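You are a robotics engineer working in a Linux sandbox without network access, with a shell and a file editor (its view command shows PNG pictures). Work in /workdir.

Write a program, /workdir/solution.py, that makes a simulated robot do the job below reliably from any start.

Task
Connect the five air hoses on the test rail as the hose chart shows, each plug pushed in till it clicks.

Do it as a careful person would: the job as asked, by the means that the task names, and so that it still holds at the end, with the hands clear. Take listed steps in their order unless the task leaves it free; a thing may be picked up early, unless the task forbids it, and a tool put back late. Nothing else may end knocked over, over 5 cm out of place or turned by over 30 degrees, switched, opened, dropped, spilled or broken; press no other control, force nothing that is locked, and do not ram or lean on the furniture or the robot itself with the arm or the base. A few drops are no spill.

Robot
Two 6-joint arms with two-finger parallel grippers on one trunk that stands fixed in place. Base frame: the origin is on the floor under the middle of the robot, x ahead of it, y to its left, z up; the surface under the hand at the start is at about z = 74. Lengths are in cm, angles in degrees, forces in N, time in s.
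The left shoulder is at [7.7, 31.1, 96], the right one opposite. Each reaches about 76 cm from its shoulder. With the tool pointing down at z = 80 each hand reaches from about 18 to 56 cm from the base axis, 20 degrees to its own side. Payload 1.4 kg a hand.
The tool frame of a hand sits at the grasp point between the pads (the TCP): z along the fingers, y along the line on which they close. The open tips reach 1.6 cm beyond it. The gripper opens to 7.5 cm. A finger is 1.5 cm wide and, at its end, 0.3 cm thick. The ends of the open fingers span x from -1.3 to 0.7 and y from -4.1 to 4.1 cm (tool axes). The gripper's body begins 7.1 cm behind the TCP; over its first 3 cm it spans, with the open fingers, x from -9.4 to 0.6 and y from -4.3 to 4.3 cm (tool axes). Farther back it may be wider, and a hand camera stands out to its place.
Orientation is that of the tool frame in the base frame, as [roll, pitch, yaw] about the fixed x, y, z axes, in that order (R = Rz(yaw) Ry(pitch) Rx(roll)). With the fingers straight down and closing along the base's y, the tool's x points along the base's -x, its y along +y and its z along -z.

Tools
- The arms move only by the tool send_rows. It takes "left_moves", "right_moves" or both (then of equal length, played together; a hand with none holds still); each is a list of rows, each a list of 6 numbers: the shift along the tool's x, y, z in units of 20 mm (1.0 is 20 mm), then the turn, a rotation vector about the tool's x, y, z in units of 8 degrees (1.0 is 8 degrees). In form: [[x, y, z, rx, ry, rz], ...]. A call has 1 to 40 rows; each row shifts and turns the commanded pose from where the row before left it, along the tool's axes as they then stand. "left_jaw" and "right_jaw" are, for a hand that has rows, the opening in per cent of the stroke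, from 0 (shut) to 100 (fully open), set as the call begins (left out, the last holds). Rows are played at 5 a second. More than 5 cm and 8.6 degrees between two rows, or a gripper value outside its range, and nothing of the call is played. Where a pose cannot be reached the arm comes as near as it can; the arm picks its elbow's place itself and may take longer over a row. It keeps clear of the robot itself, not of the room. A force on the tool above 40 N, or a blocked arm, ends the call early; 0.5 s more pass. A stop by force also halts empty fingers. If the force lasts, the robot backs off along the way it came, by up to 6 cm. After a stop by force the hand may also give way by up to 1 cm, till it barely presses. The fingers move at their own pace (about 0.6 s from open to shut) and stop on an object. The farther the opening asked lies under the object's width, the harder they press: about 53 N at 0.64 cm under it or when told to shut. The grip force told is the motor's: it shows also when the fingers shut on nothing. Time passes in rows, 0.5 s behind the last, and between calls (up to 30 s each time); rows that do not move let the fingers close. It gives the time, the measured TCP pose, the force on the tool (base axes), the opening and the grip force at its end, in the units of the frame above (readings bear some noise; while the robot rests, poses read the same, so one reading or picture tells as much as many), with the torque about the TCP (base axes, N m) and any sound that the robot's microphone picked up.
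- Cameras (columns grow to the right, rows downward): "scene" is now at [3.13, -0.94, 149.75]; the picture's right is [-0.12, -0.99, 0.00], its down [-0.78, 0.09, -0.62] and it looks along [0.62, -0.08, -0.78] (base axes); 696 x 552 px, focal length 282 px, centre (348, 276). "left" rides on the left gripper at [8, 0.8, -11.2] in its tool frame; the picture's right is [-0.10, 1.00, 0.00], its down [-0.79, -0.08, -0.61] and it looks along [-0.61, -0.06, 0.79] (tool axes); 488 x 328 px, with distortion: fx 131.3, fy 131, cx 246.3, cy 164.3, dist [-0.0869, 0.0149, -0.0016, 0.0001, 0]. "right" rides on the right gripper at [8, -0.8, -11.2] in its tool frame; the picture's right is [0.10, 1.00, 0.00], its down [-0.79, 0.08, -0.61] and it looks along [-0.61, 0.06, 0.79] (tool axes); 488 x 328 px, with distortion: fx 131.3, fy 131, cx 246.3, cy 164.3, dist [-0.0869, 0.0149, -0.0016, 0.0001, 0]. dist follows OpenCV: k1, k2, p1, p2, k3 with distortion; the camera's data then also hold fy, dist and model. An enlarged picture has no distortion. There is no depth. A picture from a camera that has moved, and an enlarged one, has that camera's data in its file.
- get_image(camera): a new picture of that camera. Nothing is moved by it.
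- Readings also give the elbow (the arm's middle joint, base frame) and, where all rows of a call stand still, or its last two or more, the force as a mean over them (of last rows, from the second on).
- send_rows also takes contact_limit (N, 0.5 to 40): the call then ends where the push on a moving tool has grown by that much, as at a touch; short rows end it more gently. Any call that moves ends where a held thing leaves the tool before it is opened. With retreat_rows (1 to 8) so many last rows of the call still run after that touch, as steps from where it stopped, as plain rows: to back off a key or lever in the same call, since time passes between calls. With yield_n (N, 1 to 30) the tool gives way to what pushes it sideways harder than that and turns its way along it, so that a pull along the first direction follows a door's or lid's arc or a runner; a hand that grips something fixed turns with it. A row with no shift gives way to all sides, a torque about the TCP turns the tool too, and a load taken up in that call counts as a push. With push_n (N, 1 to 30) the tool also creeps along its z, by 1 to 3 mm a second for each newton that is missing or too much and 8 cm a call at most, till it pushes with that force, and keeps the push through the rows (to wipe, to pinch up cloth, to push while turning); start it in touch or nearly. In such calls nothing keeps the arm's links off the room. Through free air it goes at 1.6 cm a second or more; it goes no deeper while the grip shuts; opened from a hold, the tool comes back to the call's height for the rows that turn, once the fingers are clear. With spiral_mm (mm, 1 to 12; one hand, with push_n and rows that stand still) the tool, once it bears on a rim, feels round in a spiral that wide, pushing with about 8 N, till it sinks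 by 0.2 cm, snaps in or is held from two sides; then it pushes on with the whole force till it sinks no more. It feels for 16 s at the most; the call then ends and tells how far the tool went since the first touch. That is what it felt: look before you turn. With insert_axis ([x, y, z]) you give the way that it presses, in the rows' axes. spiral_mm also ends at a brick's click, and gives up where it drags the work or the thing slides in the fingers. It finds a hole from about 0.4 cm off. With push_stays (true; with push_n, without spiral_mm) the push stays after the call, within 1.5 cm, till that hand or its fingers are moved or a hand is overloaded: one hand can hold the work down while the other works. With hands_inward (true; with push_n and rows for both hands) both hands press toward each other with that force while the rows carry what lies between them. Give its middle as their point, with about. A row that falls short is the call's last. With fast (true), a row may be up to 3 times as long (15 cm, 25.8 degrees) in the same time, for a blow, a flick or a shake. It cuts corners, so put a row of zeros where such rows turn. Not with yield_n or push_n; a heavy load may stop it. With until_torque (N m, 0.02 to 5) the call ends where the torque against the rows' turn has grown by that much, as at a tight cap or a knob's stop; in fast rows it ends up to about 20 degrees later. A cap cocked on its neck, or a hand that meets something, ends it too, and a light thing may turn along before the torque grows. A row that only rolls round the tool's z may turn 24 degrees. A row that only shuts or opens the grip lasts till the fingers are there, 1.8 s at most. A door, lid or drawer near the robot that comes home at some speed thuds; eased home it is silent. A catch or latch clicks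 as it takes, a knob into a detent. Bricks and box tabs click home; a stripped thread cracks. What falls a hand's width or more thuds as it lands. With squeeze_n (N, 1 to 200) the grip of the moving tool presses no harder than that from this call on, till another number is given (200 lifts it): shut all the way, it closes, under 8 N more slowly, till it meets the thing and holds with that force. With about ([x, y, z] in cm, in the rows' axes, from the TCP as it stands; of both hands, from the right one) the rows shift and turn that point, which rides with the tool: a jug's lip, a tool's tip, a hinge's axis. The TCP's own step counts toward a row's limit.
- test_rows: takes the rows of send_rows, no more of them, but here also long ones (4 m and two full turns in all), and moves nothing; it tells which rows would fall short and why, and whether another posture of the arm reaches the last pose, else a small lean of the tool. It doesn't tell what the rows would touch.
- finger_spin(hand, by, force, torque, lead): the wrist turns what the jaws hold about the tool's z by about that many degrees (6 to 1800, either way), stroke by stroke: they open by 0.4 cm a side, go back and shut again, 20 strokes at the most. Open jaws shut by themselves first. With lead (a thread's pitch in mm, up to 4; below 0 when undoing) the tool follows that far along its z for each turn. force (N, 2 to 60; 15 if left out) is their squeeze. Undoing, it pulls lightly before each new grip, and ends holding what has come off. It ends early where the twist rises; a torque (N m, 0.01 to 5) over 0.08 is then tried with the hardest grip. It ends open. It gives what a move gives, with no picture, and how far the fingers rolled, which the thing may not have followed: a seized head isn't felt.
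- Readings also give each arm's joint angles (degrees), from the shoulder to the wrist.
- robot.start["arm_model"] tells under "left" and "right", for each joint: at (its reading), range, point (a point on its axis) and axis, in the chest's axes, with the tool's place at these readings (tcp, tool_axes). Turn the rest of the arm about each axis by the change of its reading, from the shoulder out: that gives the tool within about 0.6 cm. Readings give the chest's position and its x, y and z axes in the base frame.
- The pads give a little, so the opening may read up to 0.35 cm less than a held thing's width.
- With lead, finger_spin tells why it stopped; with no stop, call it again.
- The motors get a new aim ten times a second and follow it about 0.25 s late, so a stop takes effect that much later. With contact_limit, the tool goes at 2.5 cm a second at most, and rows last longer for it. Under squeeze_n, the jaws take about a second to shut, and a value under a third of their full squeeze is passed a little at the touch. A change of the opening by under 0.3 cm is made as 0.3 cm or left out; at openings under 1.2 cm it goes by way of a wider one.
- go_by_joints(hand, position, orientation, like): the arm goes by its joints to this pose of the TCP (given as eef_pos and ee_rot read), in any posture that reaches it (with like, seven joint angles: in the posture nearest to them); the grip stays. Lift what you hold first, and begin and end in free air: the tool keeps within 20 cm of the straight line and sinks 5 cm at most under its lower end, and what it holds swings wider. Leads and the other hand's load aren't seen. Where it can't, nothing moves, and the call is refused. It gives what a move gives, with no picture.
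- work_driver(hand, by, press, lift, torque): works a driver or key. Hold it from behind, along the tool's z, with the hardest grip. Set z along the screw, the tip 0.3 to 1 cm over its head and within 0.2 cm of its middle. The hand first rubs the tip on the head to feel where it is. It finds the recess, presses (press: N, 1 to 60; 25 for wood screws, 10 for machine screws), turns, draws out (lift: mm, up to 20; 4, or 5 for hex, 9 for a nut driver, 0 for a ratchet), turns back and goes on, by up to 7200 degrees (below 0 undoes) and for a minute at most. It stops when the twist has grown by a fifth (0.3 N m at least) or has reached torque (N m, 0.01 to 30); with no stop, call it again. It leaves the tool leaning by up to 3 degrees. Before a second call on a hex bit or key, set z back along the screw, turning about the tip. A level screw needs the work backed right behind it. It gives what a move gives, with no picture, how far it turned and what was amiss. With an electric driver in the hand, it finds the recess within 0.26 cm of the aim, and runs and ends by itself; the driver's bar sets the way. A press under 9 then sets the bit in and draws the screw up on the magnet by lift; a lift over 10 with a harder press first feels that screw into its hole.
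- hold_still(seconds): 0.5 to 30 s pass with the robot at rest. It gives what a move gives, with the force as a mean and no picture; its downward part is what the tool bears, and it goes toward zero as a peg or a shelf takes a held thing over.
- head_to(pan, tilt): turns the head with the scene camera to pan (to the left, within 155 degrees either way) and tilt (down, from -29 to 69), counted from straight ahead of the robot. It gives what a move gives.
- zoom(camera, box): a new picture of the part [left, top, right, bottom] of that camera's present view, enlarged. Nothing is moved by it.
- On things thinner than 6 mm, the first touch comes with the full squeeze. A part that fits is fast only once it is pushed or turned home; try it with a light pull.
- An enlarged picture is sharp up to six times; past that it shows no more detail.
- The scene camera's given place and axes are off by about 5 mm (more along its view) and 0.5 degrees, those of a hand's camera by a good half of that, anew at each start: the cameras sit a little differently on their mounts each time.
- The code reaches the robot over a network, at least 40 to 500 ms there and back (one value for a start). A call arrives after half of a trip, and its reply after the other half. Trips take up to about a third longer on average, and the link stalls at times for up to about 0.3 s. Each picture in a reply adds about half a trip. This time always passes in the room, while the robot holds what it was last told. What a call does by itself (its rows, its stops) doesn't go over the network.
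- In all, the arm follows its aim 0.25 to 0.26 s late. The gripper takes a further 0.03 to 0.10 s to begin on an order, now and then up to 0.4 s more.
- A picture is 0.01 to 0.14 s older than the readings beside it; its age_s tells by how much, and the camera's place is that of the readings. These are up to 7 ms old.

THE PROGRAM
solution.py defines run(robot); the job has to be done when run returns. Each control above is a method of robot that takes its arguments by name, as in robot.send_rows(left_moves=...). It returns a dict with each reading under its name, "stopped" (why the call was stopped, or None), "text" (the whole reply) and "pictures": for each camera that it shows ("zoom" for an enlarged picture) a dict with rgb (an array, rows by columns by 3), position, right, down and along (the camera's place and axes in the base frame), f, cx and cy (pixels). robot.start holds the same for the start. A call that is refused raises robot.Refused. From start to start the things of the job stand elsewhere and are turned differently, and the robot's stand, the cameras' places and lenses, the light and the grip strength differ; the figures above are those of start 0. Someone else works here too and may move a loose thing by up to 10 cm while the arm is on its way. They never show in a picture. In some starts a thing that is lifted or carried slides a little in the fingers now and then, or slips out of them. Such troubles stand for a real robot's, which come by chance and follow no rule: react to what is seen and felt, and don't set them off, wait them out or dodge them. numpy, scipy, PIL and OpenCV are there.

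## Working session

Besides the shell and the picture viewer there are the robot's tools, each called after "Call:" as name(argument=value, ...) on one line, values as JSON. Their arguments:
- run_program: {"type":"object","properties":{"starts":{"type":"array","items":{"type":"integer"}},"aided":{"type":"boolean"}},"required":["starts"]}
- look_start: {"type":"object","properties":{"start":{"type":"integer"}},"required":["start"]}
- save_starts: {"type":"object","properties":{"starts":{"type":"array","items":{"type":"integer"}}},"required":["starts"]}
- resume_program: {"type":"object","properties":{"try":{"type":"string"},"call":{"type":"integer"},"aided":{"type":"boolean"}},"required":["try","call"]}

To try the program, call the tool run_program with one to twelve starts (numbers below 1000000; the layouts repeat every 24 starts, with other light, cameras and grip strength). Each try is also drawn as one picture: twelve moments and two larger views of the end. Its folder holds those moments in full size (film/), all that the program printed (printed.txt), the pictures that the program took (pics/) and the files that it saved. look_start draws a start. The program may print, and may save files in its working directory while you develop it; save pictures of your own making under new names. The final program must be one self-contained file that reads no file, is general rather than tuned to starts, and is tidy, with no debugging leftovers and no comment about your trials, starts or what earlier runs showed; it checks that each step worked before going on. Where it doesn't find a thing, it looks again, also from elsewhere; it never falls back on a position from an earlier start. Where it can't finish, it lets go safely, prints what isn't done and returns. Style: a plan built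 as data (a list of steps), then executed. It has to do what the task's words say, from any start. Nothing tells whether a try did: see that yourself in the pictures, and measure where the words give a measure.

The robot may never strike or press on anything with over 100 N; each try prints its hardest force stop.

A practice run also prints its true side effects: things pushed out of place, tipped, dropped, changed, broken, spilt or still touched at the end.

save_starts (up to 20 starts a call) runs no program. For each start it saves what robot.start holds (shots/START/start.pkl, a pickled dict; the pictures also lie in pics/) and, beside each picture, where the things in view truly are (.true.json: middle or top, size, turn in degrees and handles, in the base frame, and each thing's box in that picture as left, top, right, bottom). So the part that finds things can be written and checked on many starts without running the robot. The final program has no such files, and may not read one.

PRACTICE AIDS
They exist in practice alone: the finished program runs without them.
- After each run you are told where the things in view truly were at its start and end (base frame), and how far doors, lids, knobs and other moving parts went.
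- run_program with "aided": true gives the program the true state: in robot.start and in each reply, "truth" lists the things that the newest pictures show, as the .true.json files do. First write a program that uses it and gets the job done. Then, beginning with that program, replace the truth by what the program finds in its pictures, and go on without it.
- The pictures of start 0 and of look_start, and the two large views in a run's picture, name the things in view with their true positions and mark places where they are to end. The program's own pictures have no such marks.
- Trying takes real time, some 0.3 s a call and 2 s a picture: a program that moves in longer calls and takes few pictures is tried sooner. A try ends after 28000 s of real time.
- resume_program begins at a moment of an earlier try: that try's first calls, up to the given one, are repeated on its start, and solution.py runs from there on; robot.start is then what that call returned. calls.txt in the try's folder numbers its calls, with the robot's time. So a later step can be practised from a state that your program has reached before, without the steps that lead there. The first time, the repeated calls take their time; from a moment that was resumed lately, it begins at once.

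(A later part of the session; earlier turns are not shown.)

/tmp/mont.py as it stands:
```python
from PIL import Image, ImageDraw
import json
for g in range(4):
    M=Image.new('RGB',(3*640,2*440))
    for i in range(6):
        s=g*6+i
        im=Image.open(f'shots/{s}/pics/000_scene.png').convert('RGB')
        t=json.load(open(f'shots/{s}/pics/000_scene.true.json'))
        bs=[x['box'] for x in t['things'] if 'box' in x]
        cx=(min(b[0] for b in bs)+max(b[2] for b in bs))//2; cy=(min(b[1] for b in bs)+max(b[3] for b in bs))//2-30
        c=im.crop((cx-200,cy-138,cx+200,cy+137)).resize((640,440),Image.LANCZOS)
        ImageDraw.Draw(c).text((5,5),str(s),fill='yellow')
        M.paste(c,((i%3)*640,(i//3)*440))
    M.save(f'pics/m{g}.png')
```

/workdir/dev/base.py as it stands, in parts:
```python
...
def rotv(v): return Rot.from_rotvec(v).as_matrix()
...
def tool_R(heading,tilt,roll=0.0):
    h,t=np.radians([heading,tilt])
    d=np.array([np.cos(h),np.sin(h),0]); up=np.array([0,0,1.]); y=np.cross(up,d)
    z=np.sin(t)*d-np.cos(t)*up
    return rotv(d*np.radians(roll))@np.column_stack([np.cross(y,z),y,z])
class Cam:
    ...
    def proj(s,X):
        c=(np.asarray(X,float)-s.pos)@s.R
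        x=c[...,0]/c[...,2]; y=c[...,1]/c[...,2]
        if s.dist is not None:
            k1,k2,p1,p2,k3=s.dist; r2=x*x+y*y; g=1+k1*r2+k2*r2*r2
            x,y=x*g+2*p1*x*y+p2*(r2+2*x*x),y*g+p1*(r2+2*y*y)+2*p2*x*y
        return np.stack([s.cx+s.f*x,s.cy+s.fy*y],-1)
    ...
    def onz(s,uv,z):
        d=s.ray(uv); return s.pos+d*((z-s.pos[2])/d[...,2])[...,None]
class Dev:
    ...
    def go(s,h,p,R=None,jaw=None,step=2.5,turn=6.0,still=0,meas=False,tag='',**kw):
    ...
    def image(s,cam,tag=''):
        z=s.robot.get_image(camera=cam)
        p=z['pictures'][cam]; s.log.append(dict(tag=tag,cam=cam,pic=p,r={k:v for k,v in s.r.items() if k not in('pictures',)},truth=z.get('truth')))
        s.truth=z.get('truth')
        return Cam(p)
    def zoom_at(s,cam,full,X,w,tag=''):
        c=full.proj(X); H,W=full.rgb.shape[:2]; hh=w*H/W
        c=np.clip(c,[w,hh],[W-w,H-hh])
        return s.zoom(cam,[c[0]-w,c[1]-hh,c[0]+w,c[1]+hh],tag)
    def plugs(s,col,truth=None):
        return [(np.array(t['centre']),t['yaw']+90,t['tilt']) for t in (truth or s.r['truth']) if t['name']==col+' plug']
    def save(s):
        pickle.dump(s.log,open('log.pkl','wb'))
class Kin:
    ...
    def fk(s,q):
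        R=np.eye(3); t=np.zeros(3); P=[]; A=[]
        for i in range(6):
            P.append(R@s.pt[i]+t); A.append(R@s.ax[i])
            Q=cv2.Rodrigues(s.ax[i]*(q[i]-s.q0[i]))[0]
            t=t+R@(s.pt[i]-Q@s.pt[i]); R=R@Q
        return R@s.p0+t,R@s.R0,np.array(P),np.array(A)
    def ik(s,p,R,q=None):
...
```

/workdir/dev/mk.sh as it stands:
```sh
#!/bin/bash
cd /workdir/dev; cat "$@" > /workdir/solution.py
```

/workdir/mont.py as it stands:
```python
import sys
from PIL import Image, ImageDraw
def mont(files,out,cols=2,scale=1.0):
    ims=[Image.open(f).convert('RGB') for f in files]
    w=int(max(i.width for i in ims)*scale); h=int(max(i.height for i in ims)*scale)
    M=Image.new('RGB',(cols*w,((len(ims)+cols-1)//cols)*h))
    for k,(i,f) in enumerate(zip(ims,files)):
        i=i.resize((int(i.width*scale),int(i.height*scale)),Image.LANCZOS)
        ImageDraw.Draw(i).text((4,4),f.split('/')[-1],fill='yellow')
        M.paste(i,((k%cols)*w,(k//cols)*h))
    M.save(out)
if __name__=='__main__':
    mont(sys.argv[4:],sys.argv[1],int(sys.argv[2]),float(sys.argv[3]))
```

View /workdir/pics/a.png

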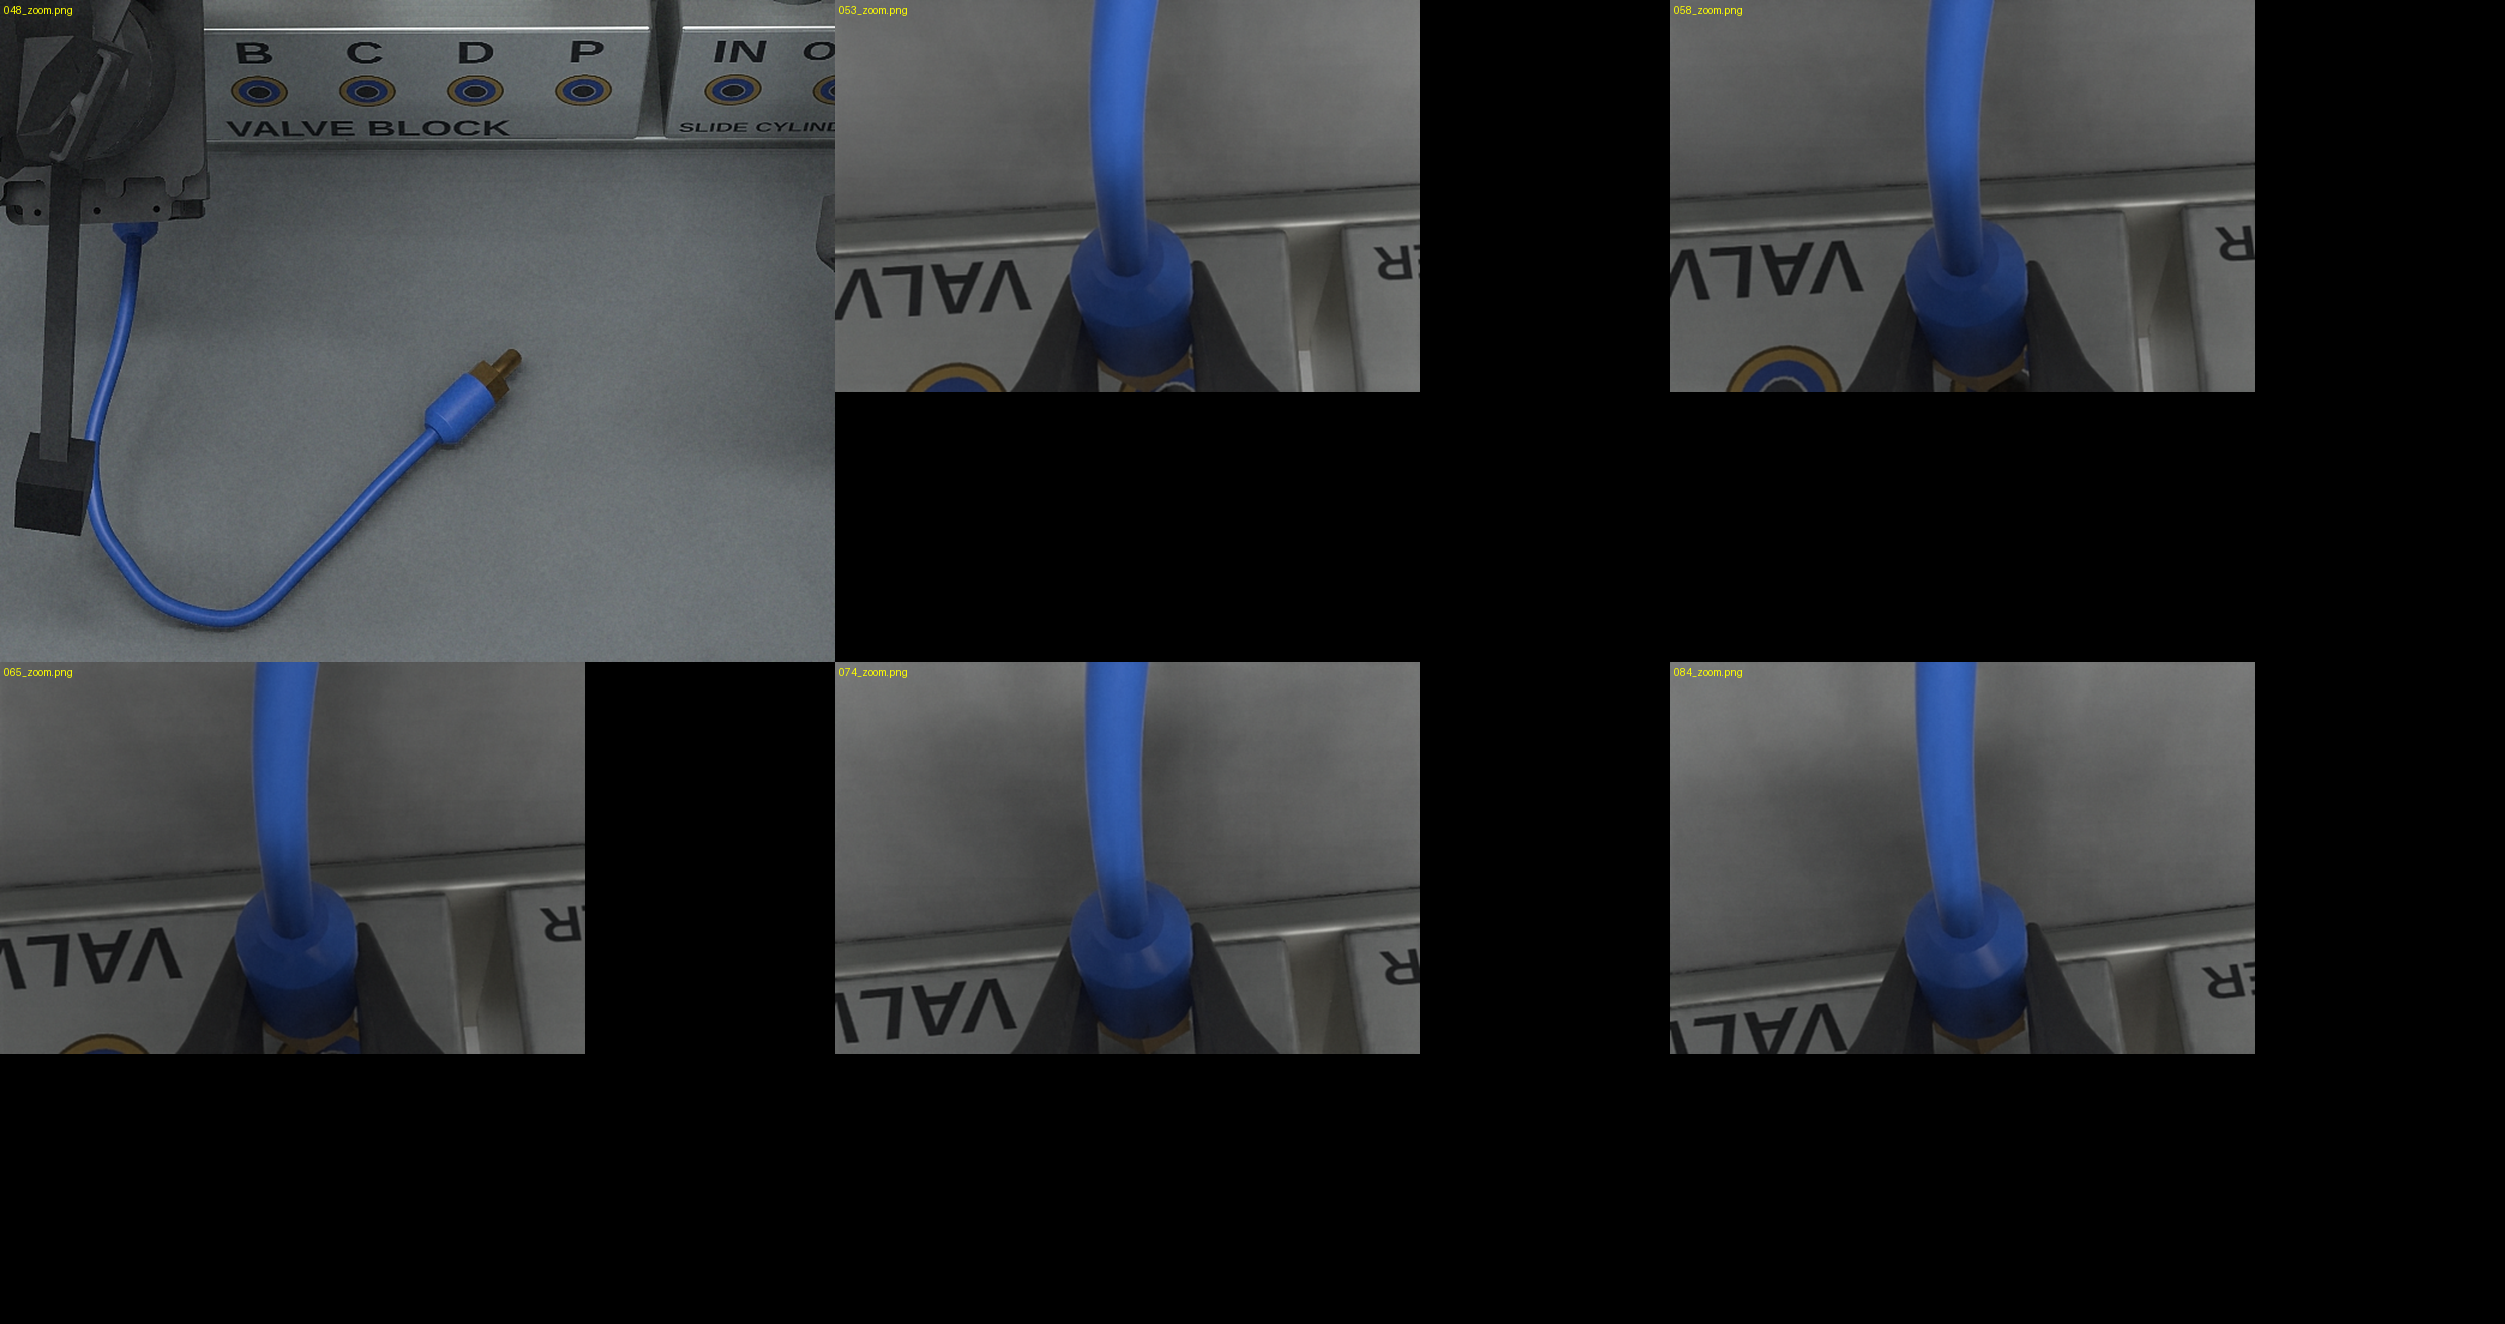

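```bash
cd /workdir/dev && cat > exp4.py <<'E'
def run(robot):
    d=Dev(robot)
    d.r=robot.head_to(pan=0,tilt=55)
    sc=d.image('scene')
    h='right'
    p=d.plugs('red')[0]; print(p)
    R=tool_R(17,0); dd=np.array([np.cos(np.radians(17)),np.sin(np.radians(17)),0])
    d.go(h,[36,-25,92],R)
    d.go(h,p[0]+dd*1.0+[0,0,2.5],R)
    c=d.image(h); d.zoom_at(h,c,p[0],41)
    d.go(h,p[0]+dd*4.0+[0,0,4],tool_R(17,25))
    c=d.image(h); d.zoom_at(h,c,p[0],41)
    d.go(h,[40,-12,92],tool_R(80,52))
    d.go('left',[40,10,92],tool_R(0,30),jaw=22)
    c=d.image(h); d.zoom_at(h,c,[40,10,96],90)
    d.go(h,[40,-12,86],tool_R(80,52))
    c=d.image(h); d.zoom_at(h,c,[40,10,96],90)
    d.go(h,[40,-14,98],tool_R(80,52))
    c=d.image(h); d.zoom_at(h,c,[37,10,97],90); d.zoom_at(h,c,[40,10,93],41)
    d.save()
E
./mk.sh base.py exp4.py
```

```text
(no output)
```

Call:
run_program(starts=[3], aided=true)

```text
start 3: the program ran to its end; ended at 23 s after 20 calls; force stops 0; side effects: none; picture: runs/008_start3/film.png
truly, at the start (base frame, cm): red air hose middle [43.9, -29.7, 74.5]; red plug middle [37.7, -22.7, 74.8], turned 17.0 degrees; red plug middle [45.0, -20.4, 74.8], turned 17.0 degrees; yellow air hose middle [75.6, 38.0, 74.5]; yellow plug middle [77.2, 28.7, 74.8], turned 166.0 degrees; yellow plug middle [69.8, 30.5, 74.8], turned 166.0 degrees; green air hose middle [52.4, 38.9, 74.5]; green plug middle [52.3, 29.5, 74.8], turned 155.0 degrees; green plug middle [45.3, 32.7, 74.8], turned 156.0 degrees; white air hose middle [55.8, -37.7, 74.5]; white plug middle [49.6, -30.6, 74.8], turned 17.0 degrees; white plug middle [56.8, -28.4, 74.8], turned 17.0 degrees; blue air hose middle [34.0, 0.9, 74.5]; blue plug middle [43.4, 1.2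, 74.8], turned -112.0 degrees; blue plug middle [40.6, -5.8, 74.8], turned -112.0 degrees
truly, at the end (base frame, cm): red air hose middle [43.9, -29.7, 74.5]; red plug middle [37.7, -22.7, 74.8], turned 17.0 degrees; red plug middle [45.0, -20.4, 74.8], turned 17.0 degrees; yellow air hose middle [75.6, 38.0, 74.5]; yellow plug middle [77.2, 28.7, 74.8], turned 166.0 degrees; green air hose middle [52.4, 38.9, 74.5]; green plug middle [52.3, 29.5, 74.8], turned 155.0 degrees; green plug middle [45.3, 32.7, 74.8], turned 156.0 degrees; white air hose middle [55.8, -37.7, 74.5]; white plug middle [49.6, -30.6, 74.8], turned 17.0 degrees; white plug middle [56.8, -28.4, 74.8], turned 17.0 degrees; blue air hose middle [34.0, 0.9, 74.5]; blue plug middle [43.4, 1.2, 74.8], turned -112.0 degrees; blue plug middle [40.6, -5.8, 74.8], turned -112.0 degrees; hose chart middle [77.6, -0.8, 87.3], turned -98.0 degrees
(array([ 37.7, -22.7,  74.8]), 107.0, 90)
 t 4.5 right at [ 35.55 -25.07  92.13] err [-0.45 -0.07  0.13] [0.17 0.47 0.3 ] F [-4.9, -1.5, -2.0]  op 7.5 j [10 17  0 98 65 90 -7] 
 t 6.7 right at [ 38.75 -22.5   77.77] err [ 0.09 -0.09  0.47] [ 0.4  -0.29  0.3 ] F [-1.2, -0.2, 2.3]  op 7.5 j [ 13  37   0 104  38  90  -4] 
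 t 9.2 right at [ 41.27 -21.59  78.54] err [-0.26 -0.06 -0.26] [-0.5   1.    0.12] F [2.1, 1.1, -2.1]  op 7.5 j [ 13  24   0 125   7  89  -4] 
 t 13.0 right at [ 39.9  -12.22  91.53] err [-0.1  -0.22 -0.47] [-0.27  0.74 -0.64] F [3.5, 0.3, -1.8]  op 7.5 j [ 13  10   0 117  26  44 -54] 
 t 16.9 left at [39.54 10.37 92.02] err [-0.46  0.37  0.02] [-0.09  0.9  -0.25] F [1.5, -0.1, 0.3]  op 1.66 j [ 34  13   0 106  37 106  30] 
 t 19.1 right at [ 40.21 -12.07  86.46] err [ 0.21 -0.07  0.46] [ 0.03 -0.38 -0.67] F [0.7, -1.3, 4.3]  op 7.5 j [ 14  16   0 124  13  44 -54] 
 t 21.6 right at [ 39.88 -14.04  97.26] err [-0.12 -0.04 -0.74] [-0.43  0.96 -0.4 ] F [-4.0, 1.7, -3.3]  op 7.5 j [ 10   7   0 107  43  43 -59]
```

```bash
cd /workdir/runs; d=$(ls -d * | tail -1); cd $d/pics;  python3 /workdir/mont.py /workdir/pics/a.png 3 1.1 *zoom.png
```

```text
(no output)
```

View /workdir/pics/a.png

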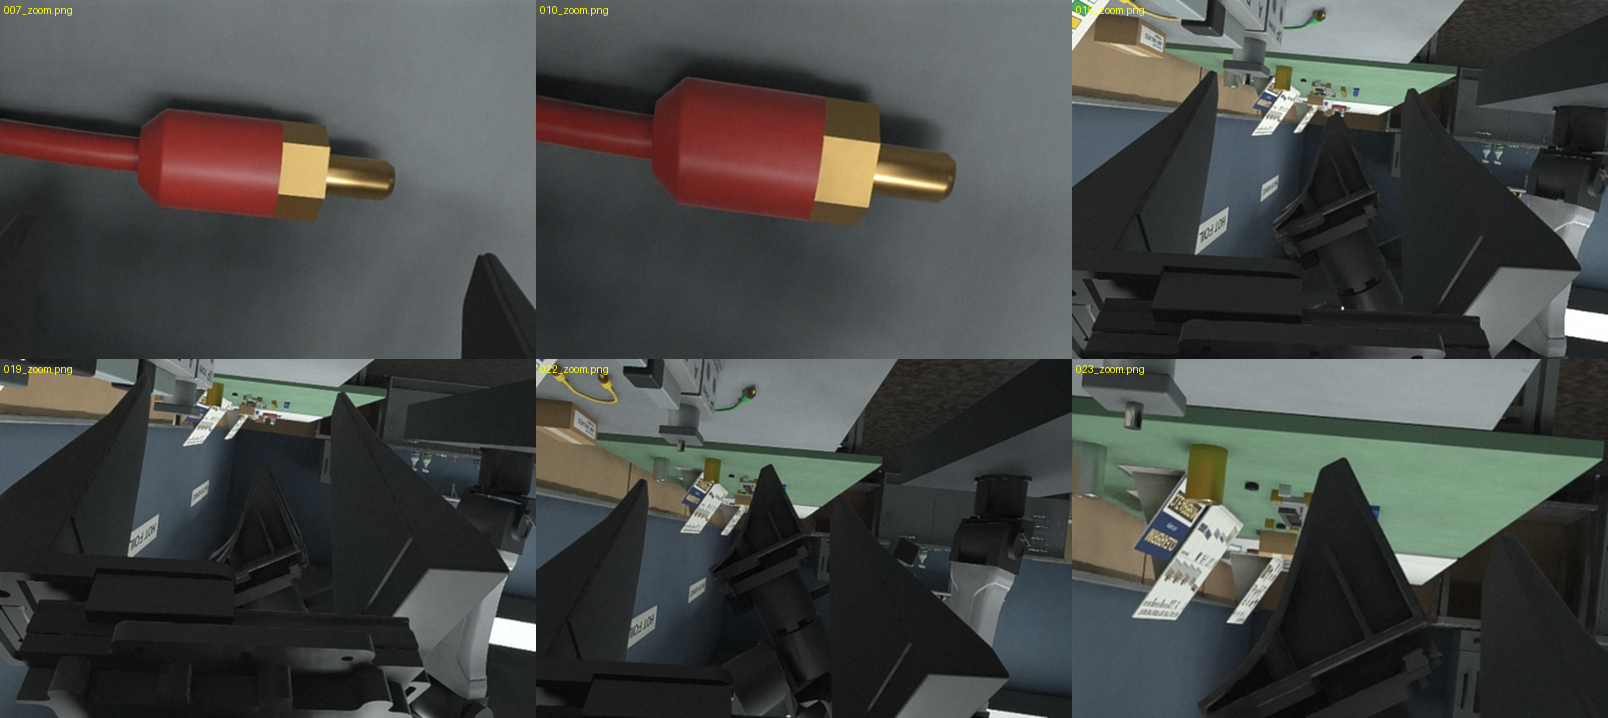

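```bash
cd /workdir/dev && cat > an5.py <<'E'
from base import *
from PIL import Image
L=pickle.load(open('../runs/008_start3/log.pkl','rb'))
Z=[l for l in L if l['cam']=='right' and l['pic']['f']>700][:2]
def circ(s,r,n=48,ph=0):
    a=np.linspace(0,2*np.pi,n,endpoint=False)+ph
    return np.c_[np.full(n,s),r*np.cos(a),r*np.sin(a)]
from scipy.optimize import minimize
def polys(c,x,g):
    p=x[:3]; R=rotv([0,0,x[3]])@rotv([0,x[4],0])
    s1,s2,s3,s4,r0,rp,rh=g
    P=lambda X:c.proj(p+X@R.T)
    hull=lambda u:cv2.convexHull(u.astype(np.float32))[:,0]
    return hull(P(np.vstack([circ(0,r0),circ(s1,.85),circ(s2,.85)]))),hull(P(np.vstack([circ(s2,rh,6,x[5]),circ(s3,rh,6,x[5])]))),hull(P(np.vstack([circ(s3,rp),circ(s4-.25,rp),circ(s4-.08,rp*.8),circ(s4,rp*.5)])))
out=[]
for l in Z:
    c=Cam(l['pic']); f=c.rgb.astype(float); s=f.sum(2)+10
    red=np.clip(((f[...,0]-f[...,1])/s-0.12)/0.12,0,1); col=np.clip(((f[...,0]-f[...,2])/s-0.0)/0.16,0,1)
    def rend(pl):
        m=np.zeros((c.rgb.shape[0]*3,c.rgb.shape[1]*3),np.uint8)
        for q in pl: cv2.fillPoly(m,[((q*3+1)*16).astype(np.int32)],255,cv2.LINE_8,4)
        return cv2.resize(m,c.rgb.shape[1::-1],interpolation=cv2.INTER_AREA)/255.
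    def cost(v):
        b,h,p=polys(c,v[:6],v[6:]); B=rend([b]); A=rend([b,h,p]); x0=int(b[:,0].min())-3
        return (np.abs(B-red)[:,x0:]).sum()+(np.abs(A-col)[:,x0:]).sum()
    ys,xs=np.nonzero(cv2.erode((red>.5).astype(np.uint8),np.ones((55,55)))); p=c.onz(np.array([xs.mean(),ys.mean()]),74.85)
    v=np.r_[p-1.3*np.array([np.cos(1.87),np.sin(1.87),0]),1.87,0,0.3,.4,2.4,3.2,4.35,.5,.34,.85]
    sc=np.r_[.3,.3,.3,.05,.05,.3,.05,.1,.1,.1,.05,.03,.03]; rng=np.random.default_rng(0)
    C=np.diag(sc)
    for it in range(45):
        S=v+rng.normal(size=(70,13))@C.T; o=np.argsort([cost(u) for u in S])[:14]; D=S[o]-v; v=S[o].mean(0); C=np.linalg.cholesky(0.7*C@C.T+0.3*D.T@D/14+1e-9*np.eye(13))
    print(v.round(3).tolist(),cost(v))
    im=cv2.resize(c.rgb,None,fx=1.6,fy=1.6)
    for q in polys(c,v[:6],v[6:]): cv2.polylines(im,[(q*1.6+.3).astype(np.int32)],True,(0,255,0),1)
    out.append(im[100:450])
Image.fromarray(np.hstack(out)).save('../pics/a.png')
# stiffness
st=pickle.load(open('../shots/3/start.pkl','rb')); K=Kin(st,'left')
L=pickle.load(open('../runs/007_start3/log.pkl','rb'))
import re
rows=[l for l in open('../runs/007_start3/printed.txt') if l.startswith(' t ')]
for l,t in zip(L[1:17],rows):
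    r=l['r']; q=np.radians(np.array(r['left_joint angles'])[K.idx])
    v=[np.array(x.split(),float) for x in re.findall(r'\[([^\],]*)\]',t)[:3]]
    pc=v[0]-v[1]; qc,e=K.ik(pc,tool_R(0,30),q); qm,e=K.ik(v[0],rotv(np.radians(v[2]))@tool_R(0,30),q)
    a,B,P,A=K.fk(q); J=np.vstack([np.cross(A,a-P).T/100,A.T])
    tau=J.T@np.r_[r.get('left_mean force',r['left_contact_force']),r['left_wrist_torque']]
    print('dq',np.degrees(qm-qc),'tau',tau,'k',(tau/(qm-qc)).round(0), 'fk err',a-v[0])
E
python3 an5.py
```

```text
/workdir/dev/an5.py:26: RuntimeWarning: Mean of empty slice.
  ys,xs=np.nonzero(cv2.erode((red>.5).astype(np.uint8),np.ones((55,55)))); p=c.onz(np.array([xs.mean(),ys.mean()]),74.85)
numpy/_core/_methods.py:144: RuntimeWarning: invalid value encountered in scalar divide
  ret = ret.dtype.type(ret / rcount)
/workdir/dev/an5.py:21: RuntimeWarning: invalid value encountered in cast
  for q in pl: cv2.fillPoly(m,[((q*3+1)*16).astype(np.int32)],255,cv2.LINE_8,4)
Traceback (most recent call last):
  File "/workdir/dev/an5.py", line 31, in <module>
    S=v+rng.normal(size=(70,13))@C.T; o=np.argsort([cost(u) for u in S])[:14]; D=S[o]-v; v=S[o].mean(0); C=np.linalg.cholesky(0.7*C@C.T+0.3*D.T@D/14+1e-9*np.eye(13))
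                                                    ~~~~^^^
  File "/workdir/dev/an5.py", line 24, in cost
    b,h,p=polys(c,v[:6],v[6:]); B=rend([b]); A=rend([b,h,p]); x0=int(b[:,0].min())-3
                                                                 ~~~^^^^^^^^^^^^^^
ValueError: cannot convert float NaN to integer
```

View /workdir/pics/a.png

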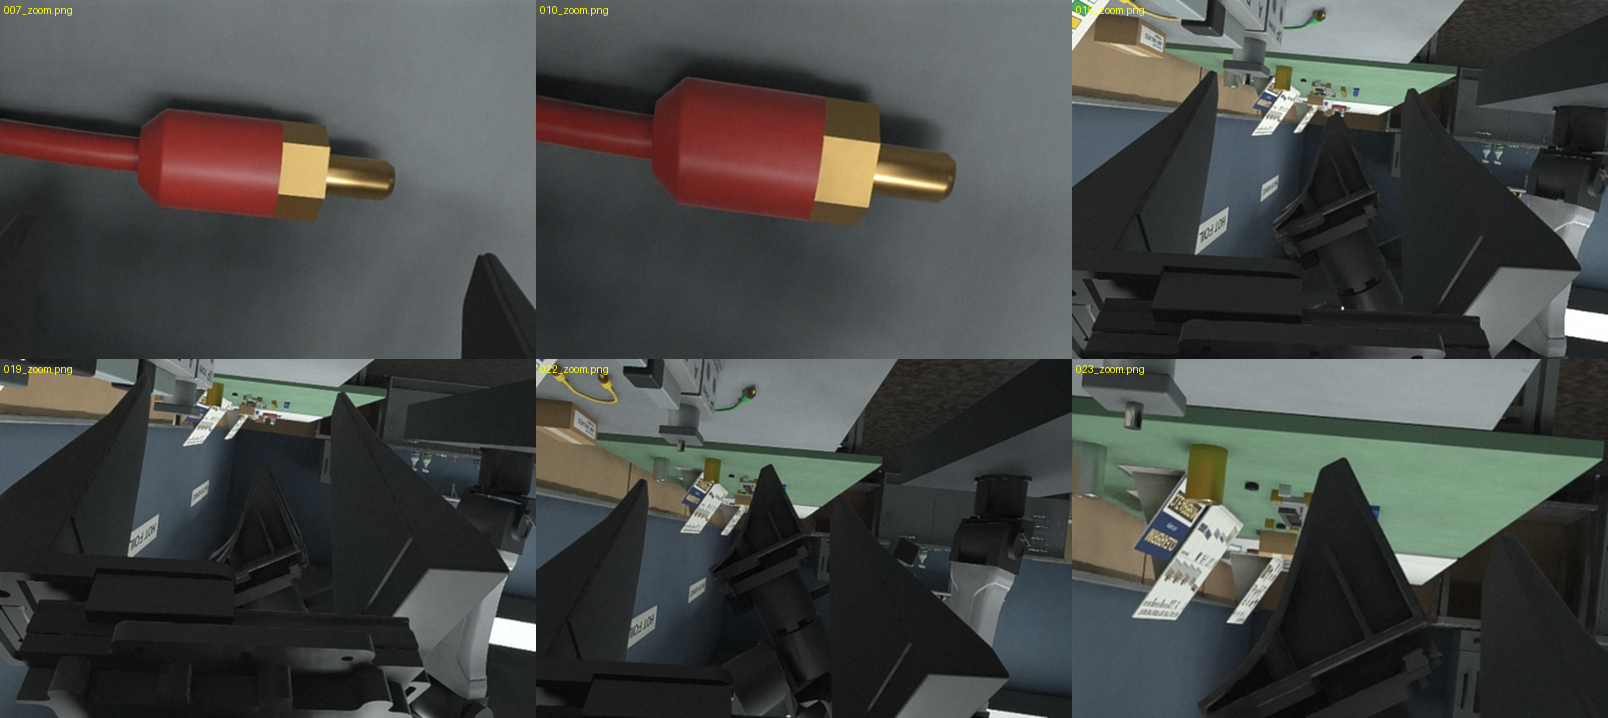

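```bash
cd /workdir/dev && sed -i "s/and l\['pic'\]\['f'\]>700/and l['pic']['f']>200/" an5.py && python3 an5.py 2>&1 | cut -c1-220
```

```text
/workdir/dev/an5.py:26: RuntimeWarning: Mean of empty slice.
  ys,xs=np.nonzero(cv2.erode((red>.5).astype(np.uint8),np.ones((55,55)))); p=c.onz(np.array([xs.mean(),ys.mean()]),74.85)
numpy/_core/_methods.py:144: RuntimeWarning: invalid value encountered in scalar divide
  ret = ret.dtype.type(ret / rcount)
/workdir/dev/an5.py:21: RuntimeWarning: invalid value encountered in cast
  for q in pl: cv2.fillPoly(m,[((q*3+1)*16).astype(np.int32)],255,cv2.LINE_8,4)
Traceback (most recent call last):
  File "/workdir/dev/an5.py", line 31, in <module>
    S=v+rng.normal(size=(70,13))@C.T; o=np.argsort([cost(u) for u in S])[:14]; D=S[o]-v; v=S[o].mean(0); C=np.linalg.cholesky(0.7*C@C.T+0.3*D.T@D/14+1e-9*np.eye(13))
                                                    ~~~~^^^
  File "/workdir/dev/an5.py", line 24, in cost
    b,h,p=polys(c,v[:6],v[6:]); B=rend([b]); A=rend([b,h,p]); x0=int(b[:,0].min())-3
                                                                 ~~~^^^^^^^^^^^^^^
ValueError: cannot convert float NaN to integer
```

```bash
cd /workdir/dev && python3 - <<'E'
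from base import *
L=pickle.load(open('../runs/008_start3/log.pkl','rb'))
for l in L: print(l['cam'],l['pic']['f'],l['pic']['rgb'].shape,l['pic']['rgb'].dtype,l['pic']['rgb'][150,200], l['pic']['rgb'].reshape(-1,3).mean(0))
E
```

```text
scene 303.3 (552, 696, 3) uint8 [124 109  87] [84.64 88.95 90.36]
right 131.3 (328, 488, 3) uint8 [50 53 53] [91.29 94.05 92.13]
right 764.1 (327, 488, 3) uint8 [163  82  79] [88.91 84.72 83.48]
right 131.3 (328, 488, 3) uint8 [73 77 78] [89.38 94.19 95.44]
right 718.4 (327, 488, 3) uint8 [149  77  73] [85.71 79.44 77.39]
right 131.3 (328, 488, 3) uint8 [129 115  90] [71.85 76.46 77.14]
right 329.6 (327, 488, 3) uint8 [38 46 51] [66.44 70.27 68.19]
right 131.3 (328, 488, 3) uint8 [133 119  94] [70.97 75.75 76.78]
right 325.5 (327, 488, 3) uint8 [25 28 32] [51.41 54.7  54.21]
right 131.3 (328, 488, 3) uint8 [115 104  83] [74.94 79.68 80.33]
right 327.7 (327, 488, 3) uint8 [18 19 20] [56.83 60.88 59.39]
right 765.3 (327, 488, 3) uint8 [35 36 33] [77.16 86.02 79.41]
```

```bash
cd /workdir/dev && sed -i "s|red=np.clip(((f\[...,0\]-f\[...,1\])/s-0.12)/0.12,0,1); col=np.clip(((f\[...,0\]-f\[...,2\])/s-0.0)/0.16,0,1)|red=np.clip((f[...,0]+f[...,2]*.6-1.6*f[...,1]-5)/60,0,1); col=np.clip((f[...,0]-f[...,2]+5)/np.where(f[...,0]-f[...,1]>22,80,50),0,1)|; s/np.ones((55,55))/np.ones((45,45))/" an5.py && python3 an5.py 2>&1 | cut -c1-220
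```

```text
[38.127, -25.051, 74.688, 1.862, 0.008, -0.438, 0.414, 2.481, 3.302, 4.64, 0.489, 0.347, 0.877] 2707.702549019608
[38.05, -24.986, 74.499, 1.845, -0.003, -0.481, 0.389, 2.444, 3.267, 4.617, 0.49, 0.349, 0.876] 4422.022500000001
dq [ 0.32 -0.73  0.83 -0.31  0.45  0.31] tau [-0.36  0.49  2.58  1.64  0.23 -0.19] k [ -64.  -38.  179. -305.   29.  -35.] fk err [-0.03 -0.06 -0.03]
dq [ 0.27 -0.65  0.8  -0.33  0.51  0.27] tau [ 0.03  0.88  2.05  1.17  0.02 -0.07] k [   7.  -77.  147. -202.    2.  -16.] fk err [-0.05 -0.02 -0.04]
dq [ 0.31 -0.47  0.7  -0.32  0.49  0.33] tau [ 0.41  0.77  1.66  0.94 -0.12 -0.01] k [  76.  -95.  136. -170.  -14.   -2.] fk err [ 0.01 -0.06  0.06]
dq [ 0.32 -0.56  0.66 -0.39  0.53  0.37] tau [-0.02  0.38  1.58  0.97  0.07 -0.05] k [  -3.  -39.  138. -143.    8.   -8.] fk err [-0.04 -0.   -0.01]
dq [ 0.22 -0.67  0.87 -0.03  0.32  0.32] tau [0.2  0.38 1.67 1.04 0.01 0.03] k [   52.   -32.   110. -1959.     2.     6.] fk err [-0.    0.01  0.02]
dq [ 0.39 -0.66  1.07  0.76  0.08  0.34] tau [ 0.32  0.62  2.23  1.38 -0.03 -0.06] k [ 47. -54. 120. 104. -21. -10.] fk err [-0.    0.01  0.05]
dq [ 0.53 -0.81  1.2   1.79 -0.15  0.33] tau [ 0.64  0.68  2.64  1.68 -0.17 -0.03] k [ 69. -48. 125.  54.  66.  -5.] fk err [-0.02 -0.04  0.01]
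dq [ 0.69 -0.82  1.56  2.24 -0.33  0.36] tau [ 0.6   0.73  2.78  1.8  -0.11 -0.09] k [ 50. -51. 102.  46.  19. -15.] fk err [-0.02 -0.05  0.01]
dq [ 0.74 -0.84  1.52  3.4  -0.84  0.25] tau [ 0.9   0.74  3.    1.98 -0.25 -0.03] k [ 70. -50. 113.  33.  17.  -8.] fk err [ 0.02 -0.04  0.04]
dq [ 0.94 -0.78  1.64  4.28 -0.94  0.43] tau [ 1.07  1.12  3.44  2.21 -0.29 -0.03] k [ 65. -83. 120.  30.  18.  -4.] fk err [ 0.01 -0.05  0.03]
dq [ 0.98 -0.69  1.66  5.19 -1.35  0.36] tau [ 1.21  1.11  3.6   2.38 -0.4   0.02] k [ 71. -93. 125.  26.  17.   3.] fk err [-0.01 -0.07  0.05]
dq [ 1.22 -0.88  2.05  5.87 -1.34  0.53] tau [ 1.51  0.54  4.03  2.68 -0.25  0.05] k [ 71. -35. 112.  26.  11.   5.] fk err [-0.05 -0.03  0.03]
dq [ 1.46 -1.17  2.16  7.29 -1.26  0.74] tau [ 1.91  0.77  4.52  3.02 -0.29  0.03] k [ 75. -38. 120.  24.  13.   2.] fk err [-0.05 -0.05 -0.02]
dq [ 1.67 -1.53  2.53  8.26 -1.26  0.98] tau [ 1.97  0.35  4.48  3.12 -0.22  0.16] k [ 68. -13. 101.  22.  10.  10.] fk err [-0.03 -0.02  0.01]
dq [ 1.82 -1.83  2.64  9.61 -1.56  0.88] tau [ 1.9  -0.46  4.89  3.35 -0.38  0.04] k [ 60.  15. 106.  20.  14.   2.] fk err [-0.02 -0.02 -0.01]
dq [ 0.17  1.21 -0.12  3.51 -1.67 -0.34] tau [ 0.33  0.25 -1.19 -0.9  -0.25  0.05] k [113.  12. 573. -15.   9.  -8.] fk err [ 0.   -0.01  0.04]
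```

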